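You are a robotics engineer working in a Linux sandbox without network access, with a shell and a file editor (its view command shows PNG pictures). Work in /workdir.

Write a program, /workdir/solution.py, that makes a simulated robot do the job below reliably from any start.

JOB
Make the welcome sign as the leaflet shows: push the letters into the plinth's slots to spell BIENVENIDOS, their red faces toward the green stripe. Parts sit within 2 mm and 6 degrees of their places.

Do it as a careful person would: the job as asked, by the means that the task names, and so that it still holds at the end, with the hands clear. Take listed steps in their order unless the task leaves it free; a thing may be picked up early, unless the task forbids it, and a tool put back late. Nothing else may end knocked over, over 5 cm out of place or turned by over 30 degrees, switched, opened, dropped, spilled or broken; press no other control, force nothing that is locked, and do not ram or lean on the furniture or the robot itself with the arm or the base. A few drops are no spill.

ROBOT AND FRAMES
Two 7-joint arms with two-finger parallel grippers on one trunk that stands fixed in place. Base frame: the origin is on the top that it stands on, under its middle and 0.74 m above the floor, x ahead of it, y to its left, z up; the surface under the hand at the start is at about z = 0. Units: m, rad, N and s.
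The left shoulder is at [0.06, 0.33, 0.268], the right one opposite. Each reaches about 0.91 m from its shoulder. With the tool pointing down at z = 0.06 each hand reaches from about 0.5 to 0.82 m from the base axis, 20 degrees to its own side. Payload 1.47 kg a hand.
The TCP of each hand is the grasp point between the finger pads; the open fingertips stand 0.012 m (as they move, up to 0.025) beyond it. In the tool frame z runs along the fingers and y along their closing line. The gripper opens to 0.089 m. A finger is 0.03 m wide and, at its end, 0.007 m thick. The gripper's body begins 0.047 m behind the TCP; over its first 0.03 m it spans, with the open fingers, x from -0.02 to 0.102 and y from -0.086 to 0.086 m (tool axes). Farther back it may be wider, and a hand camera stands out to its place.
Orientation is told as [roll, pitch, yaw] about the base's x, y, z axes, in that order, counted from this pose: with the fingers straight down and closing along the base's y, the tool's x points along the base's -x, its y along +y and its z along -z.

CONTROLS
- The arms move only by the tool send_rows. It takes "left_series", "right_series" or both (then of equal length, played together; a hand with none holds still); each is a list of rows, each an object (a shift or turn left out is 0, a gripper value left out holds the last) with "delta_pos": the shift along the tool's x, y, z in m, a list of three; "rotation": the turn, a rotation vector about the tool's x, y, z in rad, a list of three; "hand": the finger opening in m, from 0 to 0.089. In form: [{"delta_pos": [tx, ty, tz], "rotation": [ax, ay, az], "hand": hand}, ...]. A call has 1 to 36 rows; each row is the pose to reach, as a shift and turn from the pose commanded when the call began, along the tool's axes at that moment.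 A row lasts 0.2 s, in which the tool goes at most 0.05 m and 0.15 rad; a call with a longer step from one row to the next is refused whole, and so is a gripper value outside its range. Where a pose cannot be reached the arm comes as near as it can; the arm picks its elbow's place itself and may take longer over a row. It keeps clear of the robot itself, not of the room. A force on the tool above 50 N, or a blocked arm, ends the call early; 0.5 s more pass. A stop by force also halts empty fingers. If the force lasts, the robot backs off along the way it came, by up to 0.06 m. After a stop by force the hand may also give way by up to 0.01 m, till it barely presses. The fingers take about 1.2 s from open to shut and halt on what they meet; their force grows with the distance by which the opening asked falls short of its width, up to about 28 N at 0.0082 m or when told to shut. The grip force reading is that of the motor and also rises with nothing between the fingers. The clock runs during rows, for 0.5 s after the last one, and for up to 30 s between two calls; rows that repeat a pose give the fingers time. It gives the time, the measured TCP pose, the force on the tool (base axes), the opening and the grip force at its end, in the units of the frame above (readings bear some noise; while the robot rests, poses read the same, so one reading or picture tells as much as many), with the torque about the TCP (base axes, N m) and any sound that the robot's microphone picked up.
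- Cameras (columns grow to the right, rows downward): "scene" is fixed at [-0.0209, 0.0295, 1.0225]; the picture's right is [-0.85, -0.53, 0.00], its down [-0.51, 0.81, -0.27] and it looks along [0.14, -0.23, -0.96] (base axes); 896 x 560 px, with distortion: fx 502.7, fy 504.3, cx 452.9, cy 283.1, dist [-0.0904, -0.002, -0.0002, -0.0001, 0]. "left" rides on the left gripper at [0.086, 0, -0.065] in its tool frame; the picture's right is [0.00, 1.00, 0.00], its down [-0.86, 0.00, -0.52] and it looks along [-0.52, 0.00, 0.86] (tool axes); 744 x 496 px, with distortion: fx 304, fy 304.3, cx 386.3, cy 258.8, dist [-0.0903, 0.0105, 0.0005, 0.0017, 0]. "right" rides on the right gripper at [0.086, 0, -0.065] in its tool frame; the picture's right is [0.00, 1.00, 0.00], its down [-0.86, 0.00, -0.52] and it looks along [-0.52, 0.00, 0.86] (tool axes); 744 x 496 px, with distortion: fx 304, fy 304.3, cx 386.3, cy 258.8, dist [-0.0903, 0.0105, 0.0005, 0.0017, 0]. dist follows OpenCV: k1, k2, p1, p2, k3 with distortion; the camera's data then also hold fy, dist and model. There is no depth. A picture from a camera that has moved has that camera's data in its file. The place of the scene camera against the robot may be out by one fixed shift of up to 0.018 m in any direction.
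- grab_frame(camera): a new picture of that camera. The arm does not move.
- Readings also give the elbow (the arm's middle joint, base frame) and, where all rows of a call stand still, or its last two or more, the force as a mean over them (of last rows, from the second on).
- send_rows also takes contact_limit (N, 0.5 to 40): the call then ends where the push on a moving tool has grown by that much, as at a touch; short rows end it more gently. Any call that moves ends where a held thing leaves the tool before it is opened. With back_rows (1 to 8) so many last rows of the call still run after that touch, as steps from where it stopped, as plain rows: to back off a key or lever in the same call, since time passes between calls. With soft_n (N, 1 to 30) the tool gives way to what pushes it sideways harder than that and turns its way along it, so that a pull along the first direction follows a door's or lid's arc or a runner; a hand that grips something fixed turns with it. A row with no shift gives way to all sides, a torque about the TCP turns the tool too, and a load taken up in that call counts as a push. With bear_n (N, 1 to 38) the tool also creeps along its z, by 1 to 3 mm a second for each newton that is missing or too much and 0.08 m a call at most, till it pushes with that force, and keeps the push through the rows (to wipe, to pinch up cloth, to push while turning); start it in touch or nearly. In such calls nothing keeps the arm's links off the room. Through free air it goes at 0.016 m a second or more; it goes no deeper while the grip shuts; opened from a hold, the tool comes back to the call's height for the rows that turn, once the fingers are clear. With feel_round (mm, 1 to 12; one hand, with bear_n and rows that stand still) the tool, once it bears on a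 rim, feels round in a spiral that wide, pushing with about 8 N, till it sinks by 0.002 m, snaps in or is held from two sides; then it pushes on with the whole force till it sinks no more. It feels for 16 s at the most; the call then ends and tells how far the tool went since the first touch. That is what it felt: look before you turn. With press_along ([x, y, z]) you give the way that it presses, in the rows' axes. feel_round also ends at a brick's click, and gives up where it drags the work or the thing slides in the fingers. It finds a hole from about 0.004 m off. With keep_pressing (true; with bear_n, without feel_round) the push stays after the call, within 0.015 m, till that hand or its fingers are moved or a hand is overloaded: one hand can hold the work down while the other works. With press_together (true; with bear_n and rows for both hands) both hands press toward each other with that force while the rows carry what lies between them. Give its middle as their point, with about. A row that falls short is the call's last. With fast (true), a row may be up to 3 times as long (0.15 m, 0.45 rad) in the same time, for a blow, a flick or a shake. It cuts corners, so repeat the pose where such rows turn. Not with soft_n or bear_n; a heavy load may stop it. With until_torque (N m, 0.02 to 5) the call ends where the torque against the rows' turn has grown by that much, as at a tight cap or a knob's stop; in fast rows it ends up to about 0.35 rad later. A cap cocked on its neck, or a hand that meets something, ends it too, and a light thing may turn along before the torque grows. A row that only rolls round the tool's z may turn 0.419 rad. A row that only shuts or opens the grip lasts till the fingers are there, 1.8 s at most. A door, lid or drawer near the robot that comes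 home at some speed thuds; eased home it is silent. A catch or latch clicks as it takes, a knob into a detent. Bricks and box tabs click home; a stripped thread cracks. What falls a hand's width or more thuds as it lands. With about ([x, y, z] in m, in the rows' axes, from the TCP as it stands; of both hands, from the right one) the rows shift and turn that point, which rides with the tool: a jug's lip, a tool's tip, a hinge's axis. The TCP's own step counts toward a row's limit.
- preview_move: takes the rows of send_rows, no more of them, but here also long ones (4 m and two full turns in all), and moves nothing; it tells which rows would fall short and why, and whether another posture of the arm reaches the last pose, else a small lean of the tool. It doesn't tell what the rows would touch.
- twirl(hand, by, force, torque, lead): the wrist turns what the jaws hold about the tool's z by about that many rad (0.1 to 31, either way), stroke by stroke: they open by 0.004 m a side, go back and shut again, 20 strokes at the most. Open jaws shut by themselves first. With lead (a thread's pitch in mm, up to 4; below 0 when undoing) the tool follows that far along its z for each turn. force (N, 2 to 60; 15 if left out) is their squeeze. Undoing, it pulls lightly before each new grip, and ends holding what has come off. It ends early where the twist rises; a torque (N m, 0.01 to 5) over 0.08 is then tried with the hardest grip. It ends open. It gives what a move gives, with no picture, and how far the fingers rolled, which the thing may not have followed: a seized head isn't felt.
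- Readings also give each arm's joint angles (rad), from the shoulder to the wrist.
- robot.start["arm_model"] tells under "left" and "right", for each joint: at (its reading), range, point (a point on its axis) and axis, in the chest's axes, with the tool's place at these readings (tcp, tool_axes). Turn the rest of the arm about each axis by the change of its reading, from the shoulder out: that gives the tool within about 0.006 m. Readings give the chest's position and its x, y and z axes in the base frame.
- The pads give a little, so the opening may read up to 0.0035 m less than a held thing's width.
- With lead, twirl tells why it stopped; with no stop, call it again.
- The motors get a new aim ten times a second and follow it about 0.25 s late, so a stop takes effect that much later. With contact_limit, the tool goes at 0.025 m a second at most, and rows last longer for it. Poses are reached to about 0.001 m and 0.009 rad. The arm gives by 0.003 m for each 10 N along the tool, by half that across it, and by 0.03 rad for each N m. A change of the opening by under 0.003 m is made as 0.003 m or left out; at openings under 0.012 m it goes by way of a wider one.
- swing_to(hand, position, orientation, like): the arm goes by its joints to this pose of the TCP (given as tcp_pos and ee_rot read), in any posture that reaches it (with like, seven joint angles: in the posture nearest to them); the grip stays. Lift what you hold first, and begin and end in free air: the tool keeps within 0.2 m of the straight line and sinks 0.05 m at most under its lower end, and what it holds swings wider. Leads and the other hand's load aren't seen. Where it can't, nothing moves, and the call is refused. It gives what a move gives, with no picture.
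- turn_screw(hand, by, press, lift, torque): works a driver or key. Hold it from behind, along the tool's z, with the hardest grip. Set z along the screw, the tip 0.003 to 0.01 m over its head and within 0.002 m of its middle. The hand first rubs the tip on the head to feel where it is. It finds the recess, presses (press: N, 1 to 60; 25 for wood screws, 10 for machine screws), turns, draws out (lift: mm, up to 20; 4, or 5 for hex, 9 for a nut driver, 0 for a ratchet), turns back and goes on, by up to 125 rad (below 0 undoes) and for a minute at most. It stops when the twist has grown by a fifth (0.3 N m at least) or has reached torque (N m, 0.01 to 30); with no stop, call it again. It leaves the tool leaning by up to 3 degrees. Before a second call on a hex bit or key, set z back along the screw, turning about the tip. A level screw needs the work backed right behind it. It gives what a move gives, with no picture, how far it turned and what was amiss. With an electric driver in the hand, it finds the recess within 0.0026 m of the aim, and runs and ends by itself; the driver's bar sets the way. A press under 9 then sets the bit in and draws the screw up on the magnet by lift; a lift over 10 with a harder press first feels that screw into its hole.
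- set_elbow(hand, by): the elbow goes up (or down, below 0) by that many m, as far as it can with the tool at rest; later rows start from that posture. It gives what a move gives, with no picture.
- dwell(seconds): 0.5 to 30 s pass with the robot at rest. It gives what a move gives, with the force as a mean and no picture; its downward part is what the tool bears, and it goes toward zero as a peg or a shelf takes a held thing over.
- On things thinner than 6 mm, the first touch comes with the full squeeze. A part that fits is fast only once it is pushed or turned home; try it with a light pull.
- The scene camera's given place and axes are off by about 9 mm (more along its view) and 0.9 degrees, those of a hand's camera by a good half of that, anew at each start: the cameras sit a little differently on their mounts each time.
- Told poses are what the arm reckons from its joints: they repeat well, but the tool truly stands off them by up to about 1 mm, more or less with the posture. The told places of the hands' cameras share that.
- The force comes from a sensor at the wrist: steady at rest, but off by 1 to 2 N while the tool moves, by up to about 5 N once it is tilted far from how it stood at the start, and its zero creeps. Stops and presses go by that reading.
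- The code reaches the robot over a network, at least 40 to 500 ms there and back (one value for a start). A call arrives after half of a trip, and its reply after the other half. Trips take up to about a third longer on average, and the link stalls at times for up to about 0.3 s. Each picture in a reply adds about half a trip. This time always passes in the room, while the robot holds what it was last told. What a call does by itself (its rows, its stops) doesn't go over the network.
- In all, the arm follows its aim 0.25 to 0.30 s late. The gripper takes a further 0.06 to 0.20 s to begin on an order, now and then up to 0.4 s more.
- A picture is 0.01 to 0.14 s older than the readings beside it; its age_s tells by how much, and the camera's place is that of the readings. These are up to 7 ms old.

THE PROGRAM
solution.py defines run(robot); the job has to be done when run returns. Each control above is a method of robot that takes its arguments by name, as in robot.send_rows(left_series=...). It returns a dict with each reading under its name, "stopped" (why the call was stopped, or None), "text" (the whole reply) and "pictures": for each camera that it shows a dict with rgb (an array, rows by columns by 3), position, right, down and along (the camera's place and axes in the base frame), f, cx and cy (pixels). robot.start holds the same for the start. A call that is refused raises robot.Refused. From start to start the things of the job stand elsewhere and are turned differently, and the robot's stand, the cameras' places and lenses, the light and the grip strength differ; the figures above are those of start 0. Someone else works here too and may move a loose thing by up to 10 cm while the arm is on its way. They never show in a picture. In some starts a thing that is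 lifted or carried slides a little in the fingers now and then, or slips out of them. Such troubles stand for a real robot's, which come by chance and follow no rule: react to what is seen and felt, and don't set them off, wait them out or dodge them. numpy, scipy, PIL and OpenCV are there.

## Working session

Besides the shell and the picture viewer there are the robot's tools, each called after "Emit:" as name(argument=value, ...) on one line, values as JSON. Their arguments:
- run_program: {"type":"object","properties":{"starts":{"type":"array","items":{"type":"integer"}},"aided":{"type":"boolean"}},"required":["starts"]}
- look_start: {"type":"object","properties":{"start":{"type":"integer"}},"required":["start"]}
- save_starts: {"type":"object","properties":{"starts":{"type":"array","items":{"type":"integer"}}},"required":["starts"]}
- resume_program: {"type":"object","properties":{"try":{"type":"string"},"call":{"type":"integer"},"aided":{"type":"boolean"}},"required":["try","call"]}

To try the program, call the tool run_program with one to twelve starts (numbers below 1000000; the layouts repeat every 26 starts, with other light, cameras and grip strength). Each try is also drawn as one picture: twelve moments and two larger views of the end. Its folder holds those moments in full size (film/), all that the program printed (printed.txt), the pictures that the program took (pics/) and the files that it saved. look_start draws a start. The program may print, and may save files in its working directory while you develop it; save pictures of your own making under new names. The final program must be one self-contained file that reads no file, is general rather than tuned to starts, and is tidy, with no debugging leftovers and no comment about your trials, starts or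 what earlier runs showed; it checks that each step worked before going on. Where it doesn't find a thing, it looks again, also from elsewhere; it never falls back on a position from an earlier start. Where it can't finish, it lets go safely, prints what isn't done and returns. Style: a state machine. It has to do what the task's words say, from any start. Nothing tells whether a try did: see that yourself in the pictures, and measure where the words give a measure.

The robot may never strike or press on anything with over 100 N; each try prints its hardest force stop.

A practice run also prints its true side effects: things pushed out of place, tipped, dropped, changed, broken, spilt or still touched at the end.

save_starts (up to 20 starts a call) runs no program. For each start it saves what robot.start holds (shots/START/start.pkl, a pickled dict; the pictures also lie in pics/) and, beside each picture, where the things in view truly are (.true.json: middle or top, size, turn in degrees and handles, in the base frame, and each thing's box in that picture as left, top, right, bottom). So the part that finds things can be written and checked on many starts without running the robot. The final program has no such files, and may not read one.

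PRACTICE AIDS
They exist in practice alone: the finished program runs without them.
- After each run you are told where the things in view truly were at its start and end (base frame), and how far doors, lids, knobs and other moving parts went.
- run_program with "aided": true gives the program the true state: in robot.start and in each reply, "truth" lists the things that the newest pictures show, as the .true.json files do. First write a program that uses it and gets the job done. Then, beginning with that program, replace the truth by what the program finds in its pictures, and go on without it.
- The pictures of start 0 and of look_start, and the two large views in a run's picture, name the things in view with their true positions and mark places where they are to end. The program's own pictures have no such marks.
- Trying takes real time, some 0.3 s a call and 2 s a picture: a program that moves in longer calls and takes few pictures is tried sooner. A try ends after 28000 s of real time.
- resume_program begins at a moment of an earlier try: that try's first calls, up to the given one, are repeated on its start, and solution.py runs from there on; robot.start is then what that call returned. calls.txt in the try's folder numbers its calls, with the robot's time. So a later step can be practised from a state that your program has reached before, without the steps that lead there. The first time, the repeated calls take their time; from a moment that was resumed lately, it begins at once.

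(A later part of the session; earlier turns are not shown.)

```bash
cd /workdir/dev; ls -la . src; wc -l src/*; cat build.sh; ls /workdir/runs | tail -20
```

```text
.:
total 22140
drwxr-xr-x 3 agent agent     4096 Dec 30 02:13 .
drwxr-xr-x 8 agent agent     4096 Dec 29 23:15 ..
-rw-r--r-- 1 agent agent     2222 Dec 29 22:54 base.py
-rwxr-xr-x 1 agent agent      147 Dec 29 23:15 build.sh
-rw-r--r-- 1 agent agent      498 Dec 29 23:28 crop.py
-rw-r--r-- 1 agent agent     1265 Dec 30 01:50 dev_samples.py
-rw-r--r-- 1 agent agent     3431 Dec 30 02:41 devlog.py
-rw-r--r-- 1 agent agent     1296 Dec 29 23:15 exp1.py
-rw-r--r-- 1 agent agent     2180 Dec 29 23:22 exp2.py
-rw-r--r-- 1 agent agent     2689 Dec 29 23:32 exp3.py
-rw-r--r-- 1 agent agent     2399 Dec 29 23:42 exp4.py
-rw-r--r-- 1 agent agent      849 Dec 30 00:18 exp5.py
-rw-r--r-- 1 agent agent     1056 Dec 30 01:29 exp6.py
-rw-r--r-- 1 agent agent      626 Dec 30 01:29 exp7.py
-rw-r--r-- 1 agent agent     1506 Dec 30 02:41 exp8.py
-rw-r--r-- 1 agent agent 14746122 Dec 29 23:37 glyphs.pkl
-rw-r--r-- 1 agent agent     1795 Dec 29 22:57 kin.py
-rw-r--r-- 1 agent agent     1510 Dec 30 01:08 lib.py
-rw-r--r-- 1 agent agent  2814674 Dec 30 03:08 m1.png
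-rw-r--r-- 1 agent agent  2279841 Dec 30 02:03 m2.png
-rw-r--r-- 1 agent agent  2728598 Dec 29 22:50 m3.png
-rw-r--r-- 1 agent agent     4482 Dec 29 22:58 model.py
-rw-r--r-- 1 agent agent      554 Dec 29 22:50 mont.py
-rw-r--r-- 1 agent agent     2396 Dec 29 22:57 ovl.py
drwxr-xr-x 2 agent agent     4096 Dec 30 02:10 src

src:
total 136
drwxr-xr-x 2 agent agent  4096 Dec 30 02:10 .
drwxr-xr-x 3 agent agent  4096 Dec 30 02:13 ..
-rw-r--r-- 1 agent agent  2200 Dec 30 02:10 a_head.py
-rw-r--r-- 1 agent agent  7013 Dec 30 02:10 b_kin.py
-rw-r--r-- 1 agent agent  9469 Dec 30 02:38 c_plan.py
-rw-r--r-- 1 agent agent  8667 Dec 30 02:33 d_vision.py
-rw-r--r-- 1 agent agent  7530 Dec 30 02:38 e_plinth.py
-rw-r--r-- 1 agent agent  5685 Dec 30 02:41 f1_letters.py
-rw-r--r-- 1 agent agent  4835 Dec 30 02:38 f2_racks.py
-rw-r--r-- 1 agent agent  3526 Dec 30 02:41 f3_hold.py
-rw-r--r-- 1 agent agent 14037 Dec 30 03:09 f4_loose.py
-rw-r--r-- 1 agent agent  6484 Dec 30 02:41 f5_grasps.py
-rw-r--r-- 1 agent agent  6851 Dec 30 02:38 g_arm.py
-rw-r--r-- 1 agent agent 28717 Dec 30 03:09 h_job.py
    83 src/a_head.py
   143 src/b_kin.py
   178 src/c_plan.py
   192 src/d_vision.py
   140 src/e_plinth.py
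    95 src/f1_letters.py
    96 src/f2_racks.py
    73 src/f3_hold.py
   254 src/f4_loose.py
   123 src/f5_grasps.py
   164 src/g_arm.py
   591 src/h_job.py
  2132 total
#!/bin/bash
# usage: build.sh [extra files...]  -> solution.py
cd /workdir; cat dev/src/*.py "$@" > solution.py; python3 -m py_compile solution.py
018_start4
018_start9
019_start10
019_start15
019_start24
019_start5
020_start15
020_start5
021_start15
021_start5
022_start104
022_start105
022_start107
022_start110
022_start111
022_start112
022_start114
022_start116
022_start117
022_start118
```

```bash
cd /workdir/dev; sed -n 1,520p src/h_job.py
```

```text
# ---------------------------------------------------------------------------------------------
# The job
# ---------------------------------------------------------------------------------------------

ASIDE = 0.022                   # the plinth's top is plain this far from the slots
HOME_WITHIN = 0.0012
MOST_SETBACKS = 40
MOST_FUMBLES = 3                # with one grip; then the letter is put down and taken afresh

# Where the hands look for the plinth and the racks: the hand and the middle of its view along the bench.
LOOKOUTS = (("left", 0.15), ("right", -0.5), ("right", -0.2), ("left", -0.1), ("left", 0.3), ("right", -0.65))
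SEARCH_SPOTS = lattice((0.12, 0.32), np.arange(-0.6, 0.4, 0.22), [0]).reshape(-1, 3)


class State(Enum):
    WITHDRAW = auto()
    FIND_PLINTH = auto()
    CALIBRATE = auto()
    TAKE_STOCK = auto()
    CHOOSE = auto()
    PICK = auto()
    CARRY = auto()
    ALIGN = auto()
    INSERT = auto()
    RELEASE = auto()
    RECOVER = auto()
    FIND_LEAFLET = auto()
    SEARCH = auto()
    GATHER = auto()
    HAND_OVER = auto()
    LAY_DOWN = auto()
    INSPECT = auto()
    GIVE_UP = auto()
    FINISH = auto()
    DONE = auto()


AFTER_SETBACK = {State.GIVE_UP: State.FINISH, State.FINISH: State.DONE}


def lookout_views(y):
    return [view((x, y, 0), 0, np.radians(25), distance) for x in (0.17, 0.22, 0.27) for distance in (0.33, 0.29)]


class SignMaker:
    """The state machine.  Each state is a method of the same name that returns the next state."""

    def __init__(self, robot):
        self.cell = Cell(robot)
        self.space = self.cell.space
        self.arm = self.cell.arms["left"]       # the arm at work
        self.plinth = None
        self.calibrated = set()
        self.racks = []
        self.stock = []                         # the letters that stand in the racks
        self.empty = list(range(len(WORD)))     # the slots still to be filled, in their order
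        self.vouched = set()                    # the slots whose letters were found home from close by
        self.letter = None                      # the letter that is being fetched or held
        self.hold = None                        # its pose in the tool's frame while it is held
        self.loose = False                      # whether it has come to lie somewhere on the bench
        self.posture = None                     # the posture in which it is to be picked
        self.setbacks = 0
        self.fumbles = 0                        # the setbacks since a letter was last gripped or put home

    def run(self):
        state = State.WITHDRAW
        while state is not State.DONE:
            if self.setbacks > MOST_SETBACKS and state not in (State.GIVE_UP, State.FINISH):
                state = State.GIVE_UP
            self.space.variety = 0.003 * min(self.fumbles, 3)
            try:
                NOTE("==", state.name)
                state = getattr(self, state.name.lower())()
            except Setback as setback:
                self.note_setback(f"{state.name}: {setback}")
                state = AFTER_SETBACK.get(state, State.RECOVER)

    # ----- Helpers -----

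    def note_setback(self, what):
        print(what)
        self.setbacks += 1
        self.fumbles += 1

    def engage(self, hand):
        """Gives the bench to one arm."""
        self.arm = self.cell.arms[hand]
        self.arm.other.park()
        return self.arm

    def slot(self):
        """The pose of the next letter when it is home."""
        return seat(self.plinth, SLOT_X[self.empty[0]])

    def beside_slot(self, height):
        """The pose of the next letter this high over its slot, and off it on the side away from the robot."""
        return self.slot() @ pose((0, ASIDE * np.sign(self.plinth[0, 1]), height))

    def putting_postures(self, hand, hold):
        aside, home = self.beside_slot(TAB_LENGTH) @ inverse(hold), self.slot() @ inverse(hold)
        return self.space.working_postures(hand, (hovering(aside), aside, home, hovering(home)), PARKED)

    def holds_letter(self):
        return self.arm.gap > THICKNESS - 0.004

    def placed(self):
        """The letters that are home, by their slots."""
        return {slot: Letter(GLYPHS[name], seat(self.plinth, SLOT_X[slot]))
                for slot, name in enumerate(WORD) if slot not in self.empty}

    def boxes(self, leaflet=True):
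        """What is known to stand on the bench."""
        letters = [letter_box(*letter) for letter in self.stock + list(self.placed().values())]
        return fixture_boxes(self.plinth, self.racks) + letters + [easel_box(self.space.easel)] * leaflet

    def take(self, hold, place):
        """Notes that the working hand has gripped the letter at this place, about as intended."""
        self.hold = slipped(hold, slide_between(hold, inverse(self.arm.tool) @ place))
        self.loose, self.fumbles = False, 0

    def let_go(self):
        """Notes that the letter is no longer held and has to be looked for under the hand."""
        self.letter = self.letter._replace(place=self.arm.tool @ self.hold)
        self.hold, self.loose = None, True

    def part_hands(self):
        """Takes the idle hand away from a hand-over."""
        idle = self.arm.other
        if apart(idle.tool, self.arm.tool)[0] < STAND_OFF:
            idle.grip(max(idle.gap + 0.016, OPENING))
            idle.go(backed(idle.aim, STAND_OFF))
            idle.grip(OPENING)
        idle.park()

    def note_plinth(self, plinth):
        self.plinth = plinth
        corners = apply(plinth, [(*corner, 0) for corner in rectangle(0, 0, PLINTH_LENGTH, PLINTH_WIDTH)])
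        self.space.far_side = max(self.space.far_side, corners[:, 0].max())

    # ----- Survey -----

    def withdraw(self):
        """Half shuts the hands, and brings one that is over the leaflet up and back toward its shoulder."""
        for arm in self.cell.arms.values():
            arm.grip(OPENING)
            too_far = arm.tool[0, 3] - 0.3
            if too_far > 0:
                arm.go(raised(arm.aim, max(0.36 - arm.aim[2, 3], 0)))
                homeward = (link_frames(arm.hand, arm.joints)[0, 0, :3, 3] - arm.aim[:3, 3]) * (1, 1, 0)
                arm.go(shifted(arm.aim, homeward * too_far / -homeward[0] - 0.03 * UP))
        return State.FIND_PLINTH

    def find_plinth(self):
        """Looks along the bench for the plinth; with a letter in a hand, by that hand's camera alone."""
        for hand, y in LOOKOUTS:
            arm = self.engage(hand) if self.hold is None else self.arm
            picture = arm.look_from(lookout_views(y))
            found = picture and guess_plinth([picture], self.empty)
            if found is not None:
                self.note_plinth(found)
                return State.CALIBRATE if self.hold is None else State.CARRY
        raise Setback("the plinth is not to be seen")

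    def calibrate(self):
        """Finds how each hand's camera truly sits, by looking at the plinth from several sides."""
        for hand in ("right", "left"):
            if hand in self.calibrated:
                continue
            arm, pictures = self.engage(hand), []
            nearer = np.sign(self.plinth[1, 0]) * (0.09 if hand == "left" else 0.02)
            spots = apply(self.plinth, [(nearer + x, 0, 0) for x in np.linspace(-0.06, 0.06, 4)])
            for heading in np.radians((0, 90, 180, -90)):
                spots = spots[::-1]
                picture = len(pictures) < 3 and arm.look_from(view(spot, heading) for spot in spots)
                if picture:
                    pictures.append(picture)
            result = len(pictures) > 1 and calibrate(pictures, arm.gap, self.empty)
            if not result:
                raise Setback(f"the {hand} camera's pictures of the plinth do not agree")
            arm.mount, self.plinth = result
            NOTE("mount", arm.mount[:3, 3], turn_of(arm.mount), self.plinth[:2, 3])
            self.calibrated.add(hand)
        return State.TAKE_STOCK

    def take_stock(self):
        """Finds the racks and reads their letters: from the robot's side, and if some are missing from the far side."""
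        wanted = [WORD[slot] for slot in self.empty]
        for far_side in (False, True):
            self.racks, readings = [], []
            for hand, y in LOOKOUTS:
                picture = self.engage(hand).look_from(lookout_views(y))
                for rack in guess_racks(picture) if picture else ():
                    if all(apart(rack, known)[0] > 0.1 for known in self.racks):
                        readings += self.read_rack(rack, picture, far_side)
                self.stock = spell(readings, wanted)
                if len(self.stock) == len(wanted):
                    return State.CHOOSE
        self.note_setback("Not all letters are to be seen in the racks.")
        return State.CHOOSE

    def read_rack(self, rack, first_picture, far_side):
        if rack[0, 1] < 0:
            rack = rack @ HALF_TURN
        heading = np.arctan2(rack[1, 1], rack[0, 1])
        middle = rack[:3, 3] + LETTER_HEIGHT / 2 * UP
        pictures = [first_picture]
        for turn, slant, back in ((0, 35, 0), (0, 45, 0.03)) + ((np.pi, 35, 0),) * far_side:
            pictures.append(self.arm.look_from(
                view(middle - back * rack[:3, 1], heading + turn + aside, np.radians(slant - less), distance)
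                for less in (0, 7, 14) for aside in (0, -0.3, 0.3) for distance in (0.23, 0.26)))
        pictures = [picture for picture in pictures if picture]
        rack = fit_rack(pictures, rack, 0.01) if len(pictures) > 1 else None
        if rack is None:
            return []
        self.racks.append(rack)
        readings = [read_slot(pictures, seat(rack, x, y)) for x, y in RACK_SLOTS]
        NOTE("rack", rack[:2, 3], *["%s %.2f %.2f" % (list(GLYPHS)[r.likeness.argmax()], r.likeness.max(), np.diff(np.sort(r.likeness))[-1]) for r in readings])
        return readings

    # ----- One letter -----

    def choose(self):
        """Settles on the next letter, the arm and the posture that suit both its rack and its slot."""
        if not self.empty:
            return State.INSPECT
        glyph = GLYPHS[WORD[self.empty[0]]]
        letters = [letter for letter in self.stock if letter.glyph is glyph]
        if not letters:
            self.letter, self.loose = Letter(glyph, self.slot()), True
            return State.FIND_LEAFLET
        hold, options = usual_hold(glyph), []
        for letter in letters:
            grasp = letter.place @ inverse(hold)
            for arm in self.cell.arms.values():
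                picks, pick_room = self.space.working_postures(arm.hand, (hovering(grasp), grasp), PARKED)
                puts, put_room = self.putting_postures(arm.hand, hold)
                if len(picks) and len(puts):
                    onward = (self.space.merit(put_room) - detour(picks[:, None], puts)).max(axis=1)
                    merit = self.space.merit(pick_room) + onward - detour(picks, arm.joints) / 2
                    options.append((merit.max(), letter, arm.hand, picks[merit.argmax()]))
        if not options:
            self.stock = [letter for letter in self.stock if letter is not letters[0]]
            self.letter, self.loose = letters[0], True
            raise Setback(f"no arm can bring the {glyph.name} to its slot in one go")
        _, self.letter, hand, self.posture = max(options, key=lambda option: option[0])
        NOTE("choose", self.letter.glyph.name, hand, [(o[2], round(float(o[0]), 3)) for o in options])
        self.engage(hand)
        return State.PICK

    def pick(self):
        arm, (glyph, place) = self.arm, self.letter
        arm.travel(self.posture)
        rack = min(self.racks, key=lambda known: apart(known, place)[0])
        seen = fit_rack([arm.look()], rack, 0.0015)
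        if seen is not None:
            place = seen @ inverse(rack) @ place
        elif not self.fumbles:
            raise Setback("the rack is not where it was")
        hold = usual_hold(glyph)
        grasp = place @ inverse(hold)
        arm.go(raised(grasp, 0.04))
        arm.go(grasp, 0.01, contact_limit=8)
        arm.grip(0.0)
        if not self.holds_letter():
            raise Setback(f"the {glyph.name} is not in the fingers")
        self.stock = [letter for letter in self.stock if letter is not self.letter]
        self.take(hold, place)
        arm.go(raised(grasp, 0.02), 0.005)
        arm.go(hovering(grasp))
        return State.CARRY

    def carry(self):
        arm = self.arm
        joints = arm.best_of(*self.putting_postures(arm.hand, self.hold))
        if joints is None:
            raise Setback(f"the {arm.hand} arm does not reach the slot")
        arm.travel(joints)
        return State.ALIGN

    def align(self):
        """Looks and feels, beside the slot, where the plinth is and how the letter sits in the fingers."""
        arm, glyph = self.arm, self.letter.glyph

        def beside(hold, height):
            return self.beside_slot(height) @ inverse(hold)

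        guess, spread, eye = self.hold, np.inf, arm.mount[:3, 3]
        for height in (0.09, 0.03):
            sag = max(slide_between(self.hold, guess)[1], 0)
            arm.go(beside(self.hold, height + sag), contact_limit=8)
            picture = arm.look()
            seen = fit_plinth(picture, self.plinth, self.empty)
            if seen is None:
                self.note_setback("The plinth is not where it was.")
                arm.rise(HOVER_HEIGHT)
                return State.FIND_PLINTH
            self.plinth = seen
            spread = np.minimum(spread, outline_spread(picture, self.hold, glyph))
            guess = estimate_hold(self.hold, glyph, eye, spread)
            NOTE("spread", np.round(spread * 125, 1))
        if abs(slide_between(usual_hold(glyph), guess)[2]) > MOST_TILT:
            self.hold = guess
            raise Setback(f"the {glyph.name} has turned in the fingers")
        arm.go(beside(guess, TAB_LENGTH + 0.005), contact_limit=8)
        if arm.reach(beside(guess, TAB_LENGTH - 0.008), 0.001, contact_limit=3):
            raise Setback("the tab did not touch the plinth")
        self.hold = estimate_hold(self.hold, glyph, eye, spread, arm.tool)
        NOTE("hold", slide_between(usual_hold(glyph), guess) * (1000, 1000, 57), slide_between(usual_hold(glyph), self.hold) * (1000, 1000, 57))
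        arm.go(beside(self.hold, TAB_LENGTH + 0.008))
        return State.INSERT

    def insert(self):
        """Lowers the tab into the slot, feeling for it if need be, and pushes the letter home."""
        arm = self.arm
        home = self.slot() @ inverse(self.hold)

        def shortfall():
            return (arm.tool @ self.hold)[2, 3] - self.slot()[2, 3]

        arm.go(raised(home, TAB_LENGTH + 0.008))
        arm.reach(raised(home, -0.002), 0.002, contact_limit=5)
        NOTE("short", round(shortfall() * 1000, 1), apply(inverse(self.slot()) @ arm.tool @ self.hold, (0, 0, -0.012))[:2] * 1000)
        arm.bear(10, soft_n=2)
        if shortfall() > TAB_LENGTH - 0.004:
            arm.bear(10, feel_round=5)
            arm.bear(10, soft_n=2)
        if HOME_WITHIN < shortfall() < TAB_LENGTH - 0.004:
            arm.bear(15, soft_n=2)
        NOTE("seated", round(shortfall() * 1000, 1), apply(inverse(self.slot()) @ arm.tool @ self.hold, (0, 0, -0.006))[:2] * 1000)
        if not -2 * HOME_WITHIN < shortfall() < HOME_WITHIN or not self.holds_letter():
            raise Setback(f"the {self.letter.glyph.name} does not go home")
        return State.RELEASE

    def release(self):
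        arm = self.arm
        arm.grip(OPENING)
        self.hold, self.fumbles = None, 0
        self.empty.pop(0)
        arm.rise(HOVER_HEIGHT)
        return State.CHOOSE

    # ----- After a setback -----

    def clear_hands(self):
        """Brings the hands up and apart, wherever a step has left them."""
        arm = self.arm
        if self.hold is not None and not self.holds_letter():
            self.let_go()
        if self.hold is None:
            arm.grip(min(max(arm.gap + 0.006, OPENING), WIDEST))
        self.part_hands()
        arm.rise(HOVER_HEIGHT)

    def recover(self):
        """Goes on from what the working hand holds."""
        self.clear_hands()
        if self.hold is not None:
            hopeful = is_usual(self.hold, self.letter.glyph) and self.fumbles < MOST_FUMBLES
            return State.CARRY if hopeful else State.LAY_DOWN
        self.arm.grip(OPENING)
        if self.loose:
            return State.FIND_LEAFLET
        return State.FIND_PLINTH if self.empty else State.INSPECT

    def find_leaflet(self):
        """Finds where the leaflet truly stands, so that the hands may search and work beside it."""
        if self.space.leaflet is None:
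            ahead = np.array([self.space.far_side + 0.17, self.plinth[1, 3], 0.15])
            evidences = []
            for heading in np.radians((30, 0, -30))[::1 if self.arm.tool[1, 3] < ahead[1] else -1]:
                picture = self.arm.look_from(view(ahead, heading + aside, np.radians(slant), distance) for slant, aside, distance
                                             in product((50, 40, 30), (0, -0.15, 0.15), (0.3, 0.34, 0.26)))
                if picture:
                    evidences.append(Evidence(picture, self.boxes(leaflet=False), OPENING))
            if len(evidences) > 1:
                self.space.leaflet = find_leaflet(evidences, pose((ahead[0] - 0.08, ahead[1], 0), -np.pi / 2 * UP))
        return State.SEARCH

    def look_around(self, spot, count, slant, distance):
        """The evidence of so many pictures of a spot, each from another side."""
        evidences = []
        for hand in (self.arm.hand, self.arm.other.hand):
            arm = self.engage(hand)
            heading = np.arctan2(-arm.tool[1, 0], -arm.tool[0, 0])
            for turn in np.arange(count) * 2 * np.pi / count:
                picture = arm.look_from(
                    view(spot, heading + turn + aside, slant + lean, distance + more) for more, lean, aside
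                    in product((0, 0.05), (0, -0.2, 0.2), (0, -0.4, 0.4, -0.8, 0.8)))
                if picture:
                    evidences.append(Evidence(picture, self.boxes(), OPENING))
            if len(evidences) > 1:
                break
        return evidences

    def search(self):
        """Looks for the loose letter where it was last known to be, then all over the bench."""
        glyph, last = self.letter.glyph, apply(self.letter.place, LETTER_MIDDLE) * (1, 1, 0)
        for spot in [last] + sorted(SEARCH_SPOTS, key=lambda other: np.linalg.norm(other - last)):
            evidences = self.look_around(spot, 2, CLEAR_SIGHT, 0.29)
            for likely in likely_spots(evidences, spot, 0.25):
                found = locate(evidences, glyph, likely, self.space.rng)
                NOTE("rough", likely, apply(found.place, LETTER_MIDDLE), found[1:])
                if found.votes < 40 or found.denied > 0.3:
                    continue
                middle = apply(found.place, LETTER_MIDDLE)
                closer = self.look_around(middle, 3, np.radians(30), 0.22)
                found = locate(closer + evidences, glyph, middle, self.space.rng)
                NOTE("close", len(closer), apply(found.place, LETTER_MIDDLE), found[1:], np.round(found.place[2, :3], 2))
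                if found.votes > 100 and found.denied < 0.2:
                    self.letter = Letter(glyph, levelled(found.place))
                    distance, angle = apart(self.slot(), found.place)
                    if distance > 0.002 or angle > np.radians(6):
                        return State.GATHER
                    self.loose = False
                    self.vouched.add(self.empty.pop(0))
                    return State.CHOOSE
        print(f"The {glyph.name} is nowhere to be seen.")
        return State.GIVE_UP

    def plan_gathering(self):
        """The best grasp of the loose letter, with the arm, its posture and the state that follows."""
        glyph, place = self.letter
        puts = {hand: len(self.putting_postures(hand, usual_hold(glyph))[0]) > 0 for hand in HANDS}
        options = []
        for grasp in clear_grasps(glyph, place, self.boxes()):
            usual, passable = is_usual(grasp.hold, glyph), can_hand_over(grasp.hold, glyph)
            for arm in self.cell.arms.values():
                if usual and puts[arm.hand]:
                    bonus, onward = 0.02, State.CARRY
                elif passable and puts[arm.other.hand]:
                    bonus, onward = 0.01, State.HAND_OVER
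                else:
                    bonus, onward = 0, State.LAY_DOWN
                options.append((grasp.worth + bonus + 0.001 * (arm is self.arm), grasp, arm, onward))
        for _, grasp, arm, onward in sorted(options, key=lambda option: -option[0]):
            tool = place @ inverse(grasp.hold)
            near = shifted(tool, -0.03 * grasp.way)
            starts, clearances = self.space.working_postures(arm.hand, (hovering(near), near, tool), PARKED, WHOLE_HAND)
            joints = arm.best_of(starts, clearances - 0.003)
            if joints is not None:
                return grasp, arm, joints, onward
        self.setbacks += 10
        raise Setback(f"no hand can get at the {glyph.name}")

    def gather(self):
        """Picks the loose letter up, however it lies."""
        grasp, arm, joints, onward = self.plan_gathering()
        glyph, place = self.letter
        tool = place @ inverse(grasp.hold)
        near = shifted(tool, -0.03 * grasp.way)
        NOTE("gather", arm.hand, onward.name, grasp[1:], apply(inverse(grasp.hold), 0.024 * UP) * 1000, grasp.hold[2, :3])
        self.engage(arm.hand).travel(joints)
        arm.grip(grasp.opening)
        arm.go(near, contact_limit=8)
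        arm.reach(tool, 0.004, contact_limit=4)
        if apart(arm.tool, tool)[0] > 0.004:
            raise Setback(f"the fingers do not get round the {glyph.name}")
        arm.grip(0.0)
        if abs(arm.gap - grasp.width) > 0.0045:
            raise Setback(f"the {glyph.name} is not in the fingers")
        self.take(grasp.hold, place)
        arm.go(near, 0.006)
        arm.go(hovering(near))
        return onward

    def taking_postures(self, place, giver):
        """The idle arm's postures from which it can go in and take a letter from the giver's posture."""
        hand, tool = self.arm.other.hand, place @ inverse(usual_hold(self.letter.glyph))
        starts, clearances = self.space.working_postures(hand, (backed(tool, STAND_OFF), tool), None)
        return starts, np.minimum(clearances, self.space.clearance(hand, starts, giver)) if len(starts) else clearances

    def plan_meeting(self):
        """The posture in which the working arm holds the letter out to the other one; or None."""
        for place in meeting_places(self.arm.hand, self.hold):
            tool = place @ inverse(self.hold)
            starts, clearances = self.space.working_postures(self.arm.hand, (tool, backed(tool, STAND_OFF)), PARKED, 0)
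            joints = self.arm.best_of(starts, clearances - 0.01)
            if joints is not None and (self.taking_postures(place, joints)[1] > 0.012).any():
                return joints
        return None

    def hand_over(self):
        """Holds the letter out by its foot, so that the other hand can take it the usual way."""
        giver, taker, glyph = self.arm, self.arm.other, self.letter.glyph
        joints = self.plan_meeting()
        if joints is None:
            raise Setback("the hands cannot meet")
        giver.travel(joints)
        evidence = Evidence(giver.look(), self.boxes(), giver.gap)
        expected = np.tile(giver.tool @ self.hold, (12, 1, 1))
        found = settle([evidence], glyph, expected, HELD_STAGES, self.space.rng, giver.tool[:3, 1])
        NOTE("held", found[1:], (inverse(giver.tool @ self.hold) @ found.place)[:3, 3] * 1000, np.degrees(turn_of(inverse(giver.tool @ self.hold) @ found.place)), apply(found.place, LETTER_MIDDLE))
        if found.denied > 0.15 or not can_hand_over(inverse(giver.tool) @ found.place, glyph):
            raise Setback(f"the {glyph.name} sits badly in the fingers")
        self.hold, hold = inverse(giver.tool) @ found.place, usual_hold(glyph)
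        joints = taker.best_of(*self.taking_postures(found.place, giver.joints))
        if joints is None:
            raise Setback("the hands cannot meet")
        tool = found.place @ inverse(hold)
        taker.travel(joints)
        taker.go(backed(tool, 0.05))
        taker.go(tool, 0.008, contact_limit=5)
        taker.grip(0.0)
        if abs(taker.gap - THICKNESS) > 0.003:
            raise Setback(f"the {taker.hand} hand did not get the {glyph.name}")
        self.arm = taker
        self.take(hold, found.place)
        self.part_hands()
        return State.CARRY

    def set_down(self):
        """Lays the held letter on a free part of the bench."""
        arm, options = self.arm, []
        for tool in laying_tools(self.letter.glyph, self.hold, arm.gap, self.boxes()):
            way = (hovering(tool), tool, backed(tool, 0.05), hovering(backed(tool, 0.05)))
            starts, clearances = self.space.working_postures(arm.hand, way, PARKED, WHOLE_HAND)
            if (clearances > 0.006).any():
                merit = arm.merit(starts, clearances - 0.006) - 0.0002 * len(options)
                options.append((merit.max(), tool, starts[merit.argmax()]))
        if not options:
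```

```bash
cd /workdir/dev; sed -n 520,600p src/h_job.py; cat src/g_arm.py src/a_head.py
```

```text
        if not options:
            raise Setback("there is no free place on the bench")
        _, tool, joints = max(options, key=lambda option: option[0])
        arm.travel(joints)
        arm.go(raised(tool, 0.035))
        arm.reach(raised(tool, -0.008), 0.003, contact_limit=3)
        arm.go(raised(arm.aim, 0.001))
        arm.grip(min(arm.gap + 0.016, WIDEST))
        self.let_go()
        arm.go(backed(arm.aim, 0.05), 0.01)
        arm.rise(HOVER_HEIGHT)
        arm.grip(OPENING)

    def lay_down(self):
        """Puts down a letter that is held the wrong way, to pick it up afresh."""
        self.note_setback(f"The {self.letter.glyph.name} has to be put down and gripped afresh.")
        self.set_down()
        return State.FIND_LEAFLET

    # ----- The end -----

    def face_picture(self, place):
        """A picture of the red side of a place on the plinth, with the plinth's pose in it; or None."""
        heading = np.arctan2(place[1, 1], place[0, 1])
        views = [view(apply(place, LETTER_MIDDLE), heading + aside, np.radians(slant), distance) for aside, slant, distance
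                 in product((0, -0.4, 0.4), (45, 38, 30), (0.23, 0.2, 0.26))]
        for hand in (self.arm.hand, self.arm.other.hand):
            picture = self.engage(hand).look_from(views)
            if picture:
                seen = fit_plinth(picture, self.plinth, self.empty)
                return picture, guess_plinth([picture], self.empty) if seen is None else seen
        return None, None

    def inspect(self):
        """Looks at the red side of the sign.  A letter that does not seem to be home is searched for like a lost one."""
        doubtful = [slot for slot in range(len(WORD)) if slot not in self.vouched]
        for slot in sorted(doubtful, key=lambda other: abs(SLOT_X[other])):
            if slot not in doubtful:
                continue
            picture, plinth = self.face_picture(self.placed()[slot].place)
            if plinth is not None:
                self.note_plinth(plinth)
                doubtful = [other for other in doubtful if not stands_at(picture, *self.placed()[other])]
            if slot in doubtful:
                self.letter, self.loose = self.placed()[slot], True
                self.empty.append(slot)
                raise Setback(f"the {WORD[slot]} is not seen to be home")
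        print("The sign is done.")
        return State.FINISH

    def give_up(self):
        """Tells what is not done, and puts down what the hand holds."""
        missing = ", ".join(f"the {WORD[slot]} in slot {slot + 1}" for slot in self.empty)
        print("Not done:", missing or "the last look at the sign")
        self.clear_hands()
        if self.hold is not None:
            self.set_down()
        return State.FINISH

    def finish(self):
        """Brings both hands clear."""
        if self.hold is not None:
            self.arm.reach(raised(self.arm.aim, -self.arm.aim[2, 3]), 0.006, contact_limit=3)
            self.arm.grip(min(self.arm.gap + 0.016, WIDEST))
        self.arm.rise(HOVER_HEIGHT)
        for arm in (self.arm, self.arm.other):
            arm.park()
        return State.DONE


def run(robot):
    SignMaker(robot).run()
# ---------------------------------------------------------------------------------------------
# Moving the arms
# ---------------------------------------------------------------------------------------------

ROW_SHIFT, ROW_TURN, MOST_ROWS = 0.03, 0.12, 36
PARKED = np.array([-2.3, -0.1, 0, 2.0, 0, 1.25, 0.8])       # swung back, out of the other arm's way
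CAMERA_ON_TOOL = np.array([0.086, 0, -0.065])
CLEAR_SIGHT = np.radians(15)    # the hand's camera sees past the fingers at this angle to them


class Setback(Exception):
    """A step did not work."""


def view(target, heading, slant=CLEAR_SIGHT, distance=0.25):
    """The tool's pose from which its camera sees the target, looking along heading at slant from straight down."""
    tool = tool_pose((0, 0, 0), (0, CLEAR_SIGHT - slant, heading))
    sight = np.array([np.sin(slant) * np.cos(heading), np.sin(slant) * np.sin(heading), -np.cos(slant)])
    return shifted(tool, target - distance * sight - apply(tool, CAMERA_ON_TOOL))


class Cell:
    """The robot with its newest readings, its two arms and the space they share."""

    def __init__(self, robot):
        self.robot = robot
        self.readings = dict(robot.start)
        self.space = Space()
        self.arms = {hand: Arm(self, hand) for hand in HANDS}

    def call(self, control, **arguments):
        try:
            reply = getattr(self.robot, control)(**arguments)
        except self.robot.Refused as refusal:
            raise Setback(f"{control} was refused: {refusal}") from None
        self.readings.update(reply)
        return reply


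class Arm:
    def __init__(self, cell, hand):
        self.cell = cell
        self.hand = hand
        self.mount = None           # the camera's pose in the tool's frame
        self.aim = self.tool        # the pose last commanded
        self.perch = self.tool      # where the last swing ended, in free air

    def reading(self, name):
        return np.array(self.cell.readings[f"{self.hand}_{name}"], float)

    @property
    def tool(self):
        return tool_pose(self.reading("tcp_pos"), self.reading("ee_rot"))

    @property
    def joints(self):
        return self.reading("joint angles")

    @property
    def gap(self):
        return float(self.reading("finger_gap"))

    @property
    def other(self):
        return self.cell.arms[other_hand(self.hand)]

    def look(self):
        """A picture, taken when the arm has come to rest."""
        self.cell.call("dwell", seconds=0.5)
        data = self.cell.call("grab_frame", camera=self.hand)["pictures"][self.hand]
        if self.mount is None:
            self.mount = inverse(self.tool) @ told_camera(data)
        return Picture(data, self.tool, self.mount)

    def send(self, rows, **options):
        return self.cell.call("send_rows", **{f"{self.hand}_series": rows}, **options)

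    def reach(self, target, step=ROW_SHIFT, **options):
        """Moves the tool straight toward a pose.  Returns whether it got there."""
        move = inverse(self.aim) @ target
        shift, turn = move[:3, 3], turn_of(move)
        count = int(np.clip(np.ceil(max(np.linalg.norm(shift) / step, np.linalg.norm(turn) / ROW_TURN)), 1, MOST_ROWS))
        reply = self.send([{"delta_pos": (shift * k / count).tolist(), "rotation": (turn * k / count).tolist()}
                           for k in range(1, count + 1)], **options)
        distance, angle = apart(self.tool, target)
        arrived = not reply["stopped"] and distance < 0.004 and angle < 0.04
        self.aim = target if arrived else self.tool
        return arrived

    def go(self, target, step=ROW_SHIFT, **options):
        """Moves the tool straight to a pose."""
        if not self.reach(target, step, **options):
            raise Setback(f"the {self.hand} hand was stopped short")

    def rise(self, height):
        """Lifts the tool to about this height: straight up, or else back to where it came down from."""
        self.reach(raised(self.aim, max(height - self.aim[2, 3], 0)))
        if self.tool[2, 3] < height - 0.02 and not self.reach(self.perch, contact_limit=8):
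            raise Setback(f"the {self.hand} hand does not come up")
        self.aim = self.tool

    def bear(self, force, **options):
        self.send([{}] * 6, bear_n=force, **options)
        self.aim = self.tool

    def grip(self, opening):
        self.send([{"hand": opening}])

    def swing(self, joints, splits=2):
        """Swings to a posture; in halves, and at last by rows, where the controller finds no way."""
        target = tool_at(self.hand, joints)
        angles = Rotation.from_matrix(target[:3, :3] @ TOOL_DOWN).as_euler("xyz")
        try:
            reply = self.cell.call("swing_to", hand=self.hand, position=target[:3, 3].tolist(),
                                   orientation=angles.tolist(), like=joints.tolist())
        except Setback:
            if splits:
                self.swing((self.joints + joints) / 2, splits - 1)
                self.swing(joints, splits - 1)
            else:
                self.go(target)
            return
        if reply["stopped"] or apart(self.tool, target)[0] > 0.005:
            self.aim = self.tool
            raise Setback(f"the {self.hand} arm was stopped on its way")
        self.aim = self.perch = target

    def travel(self, joints):
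        """Swings to a posture by a clear way."""
        if abs(joints - self.joints).max() < 0.01:
            return
        route = self.cell.space.route(self.hand, self.joints, joints, self.other.joints)
        if route is None:
            raise Setback(f"the {self.hand} arm has no clear way")
        for via in route:
            self.swing(via)

    def park(self):
        if abs(self.joints - PARKED).max() > 0.3:
            self.travel(PARKED)

    def merit(self, candidates, clearances):
        """How good some postures are: far from everything and near to the present one."""
        return self.cell.space.merit(clearances) - detour(candidates, self.joints) - (clearances <= 0)

    def best_of(self, candidates, clearances):
        """The best of some postures; None if none is clear."""
        return candidates[self.merit(candidates, clearances).argmax()] if (clearances > 0).any() else None

    def posture_for(self, tool, other):
        candidates = postures(self.hand, tool)
        candidates = candidates[abs(candidates[:, 2]) < 1.7]
        return self.best_of(candidates, self.cell.space.clearance(self.hand, candidates, other) - 0.004)

    def look_from(self, views):
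        """A picture from the first of these poses that the arm can take; None if it can take none."""
        for tool in views:
            joints = self.posture_for(tool, self.other.joints)
            if joints is not None:
                self.travel(joints)
                return self.look()
        return None


"""Builds the BIENVENIDOS sign: takes the letters from their racks and pushes them into the plinth.

Units are m, rad and N.  A pose is a 4 x 4 matrix in the robot's base frame.
"""
from collections import namedtuple
from enum import Enum, auto
from itertools import product

import cv2
import numpy as np
from scipy.optimize import least_squares, linear_sum_assignment
from scipy.sparse.csgraph import dijkstra
from scipy.spatial.transform import Rotation

HANDS = ("left", "right")
UP = np.array([0.0, 0.0, 1.0])


# ---------------------------------------------------------------------------------------------
# Poses
# ---------------------------------------------------------------------------------------------

TOOL_DOWN = np.diag([-1.0, 1.0, -1.0])


def pose(shift=(0, 0, 0), turn=(0, 0, 0)):
    """The pose with this shift and this rotation vector."""
    result = np.eye(4)
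    result[:3, :3] = cv2.Rodrigues(np.array(turn, float))[0]
    result[:3, 3] = shift
    return result


def tool_pose(position, angles):
    """The pose of a tool that is told as a position and roll, pitch and yaw."""
    result = pose(position)
    result[:3, :3] = Rotation.from_euler("xyz", angles).as_matrix() @ TOOL_DOWN
    return result


def shifted(frame, shift):
    return pose(shift) @ frame


def raised(frame, height):
    return shifted(frame, height * UP)


def inverse(frame):
    return np.linalg.inv(frame)


def apply(frame, points):
    return np.asarray(points, float) @ frame[:3, :3].T + frame[:3, 3]


def turn_of(frame):
    return Rotation.from_matrix(frame[:3, :3]).as_rotvec()


def apart(first, second):
    """The distance and the angle between two poses."""
    step = inverse(first) @ second
    return np.linalg.norm(step[:3, 3]), np.linalg.norm(turn_of(step))


def unit(vectors):
    return vectors / (np.linalg.norm(vectors, axis=-1, keepdims=True) + 1e-12)


def dot(first, second):
    return np.einsum("...i,...i->...", first, second)


def lattice(*axes):
    """All combinations of the values along each axis, as an array of points."""
    return np.stack(np.meshgrid(*axes, indexing="ij"), axis=-1)


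def wrap(angle):
    return (angle + np.pi) % (2 * np.pi) - np.pi
```

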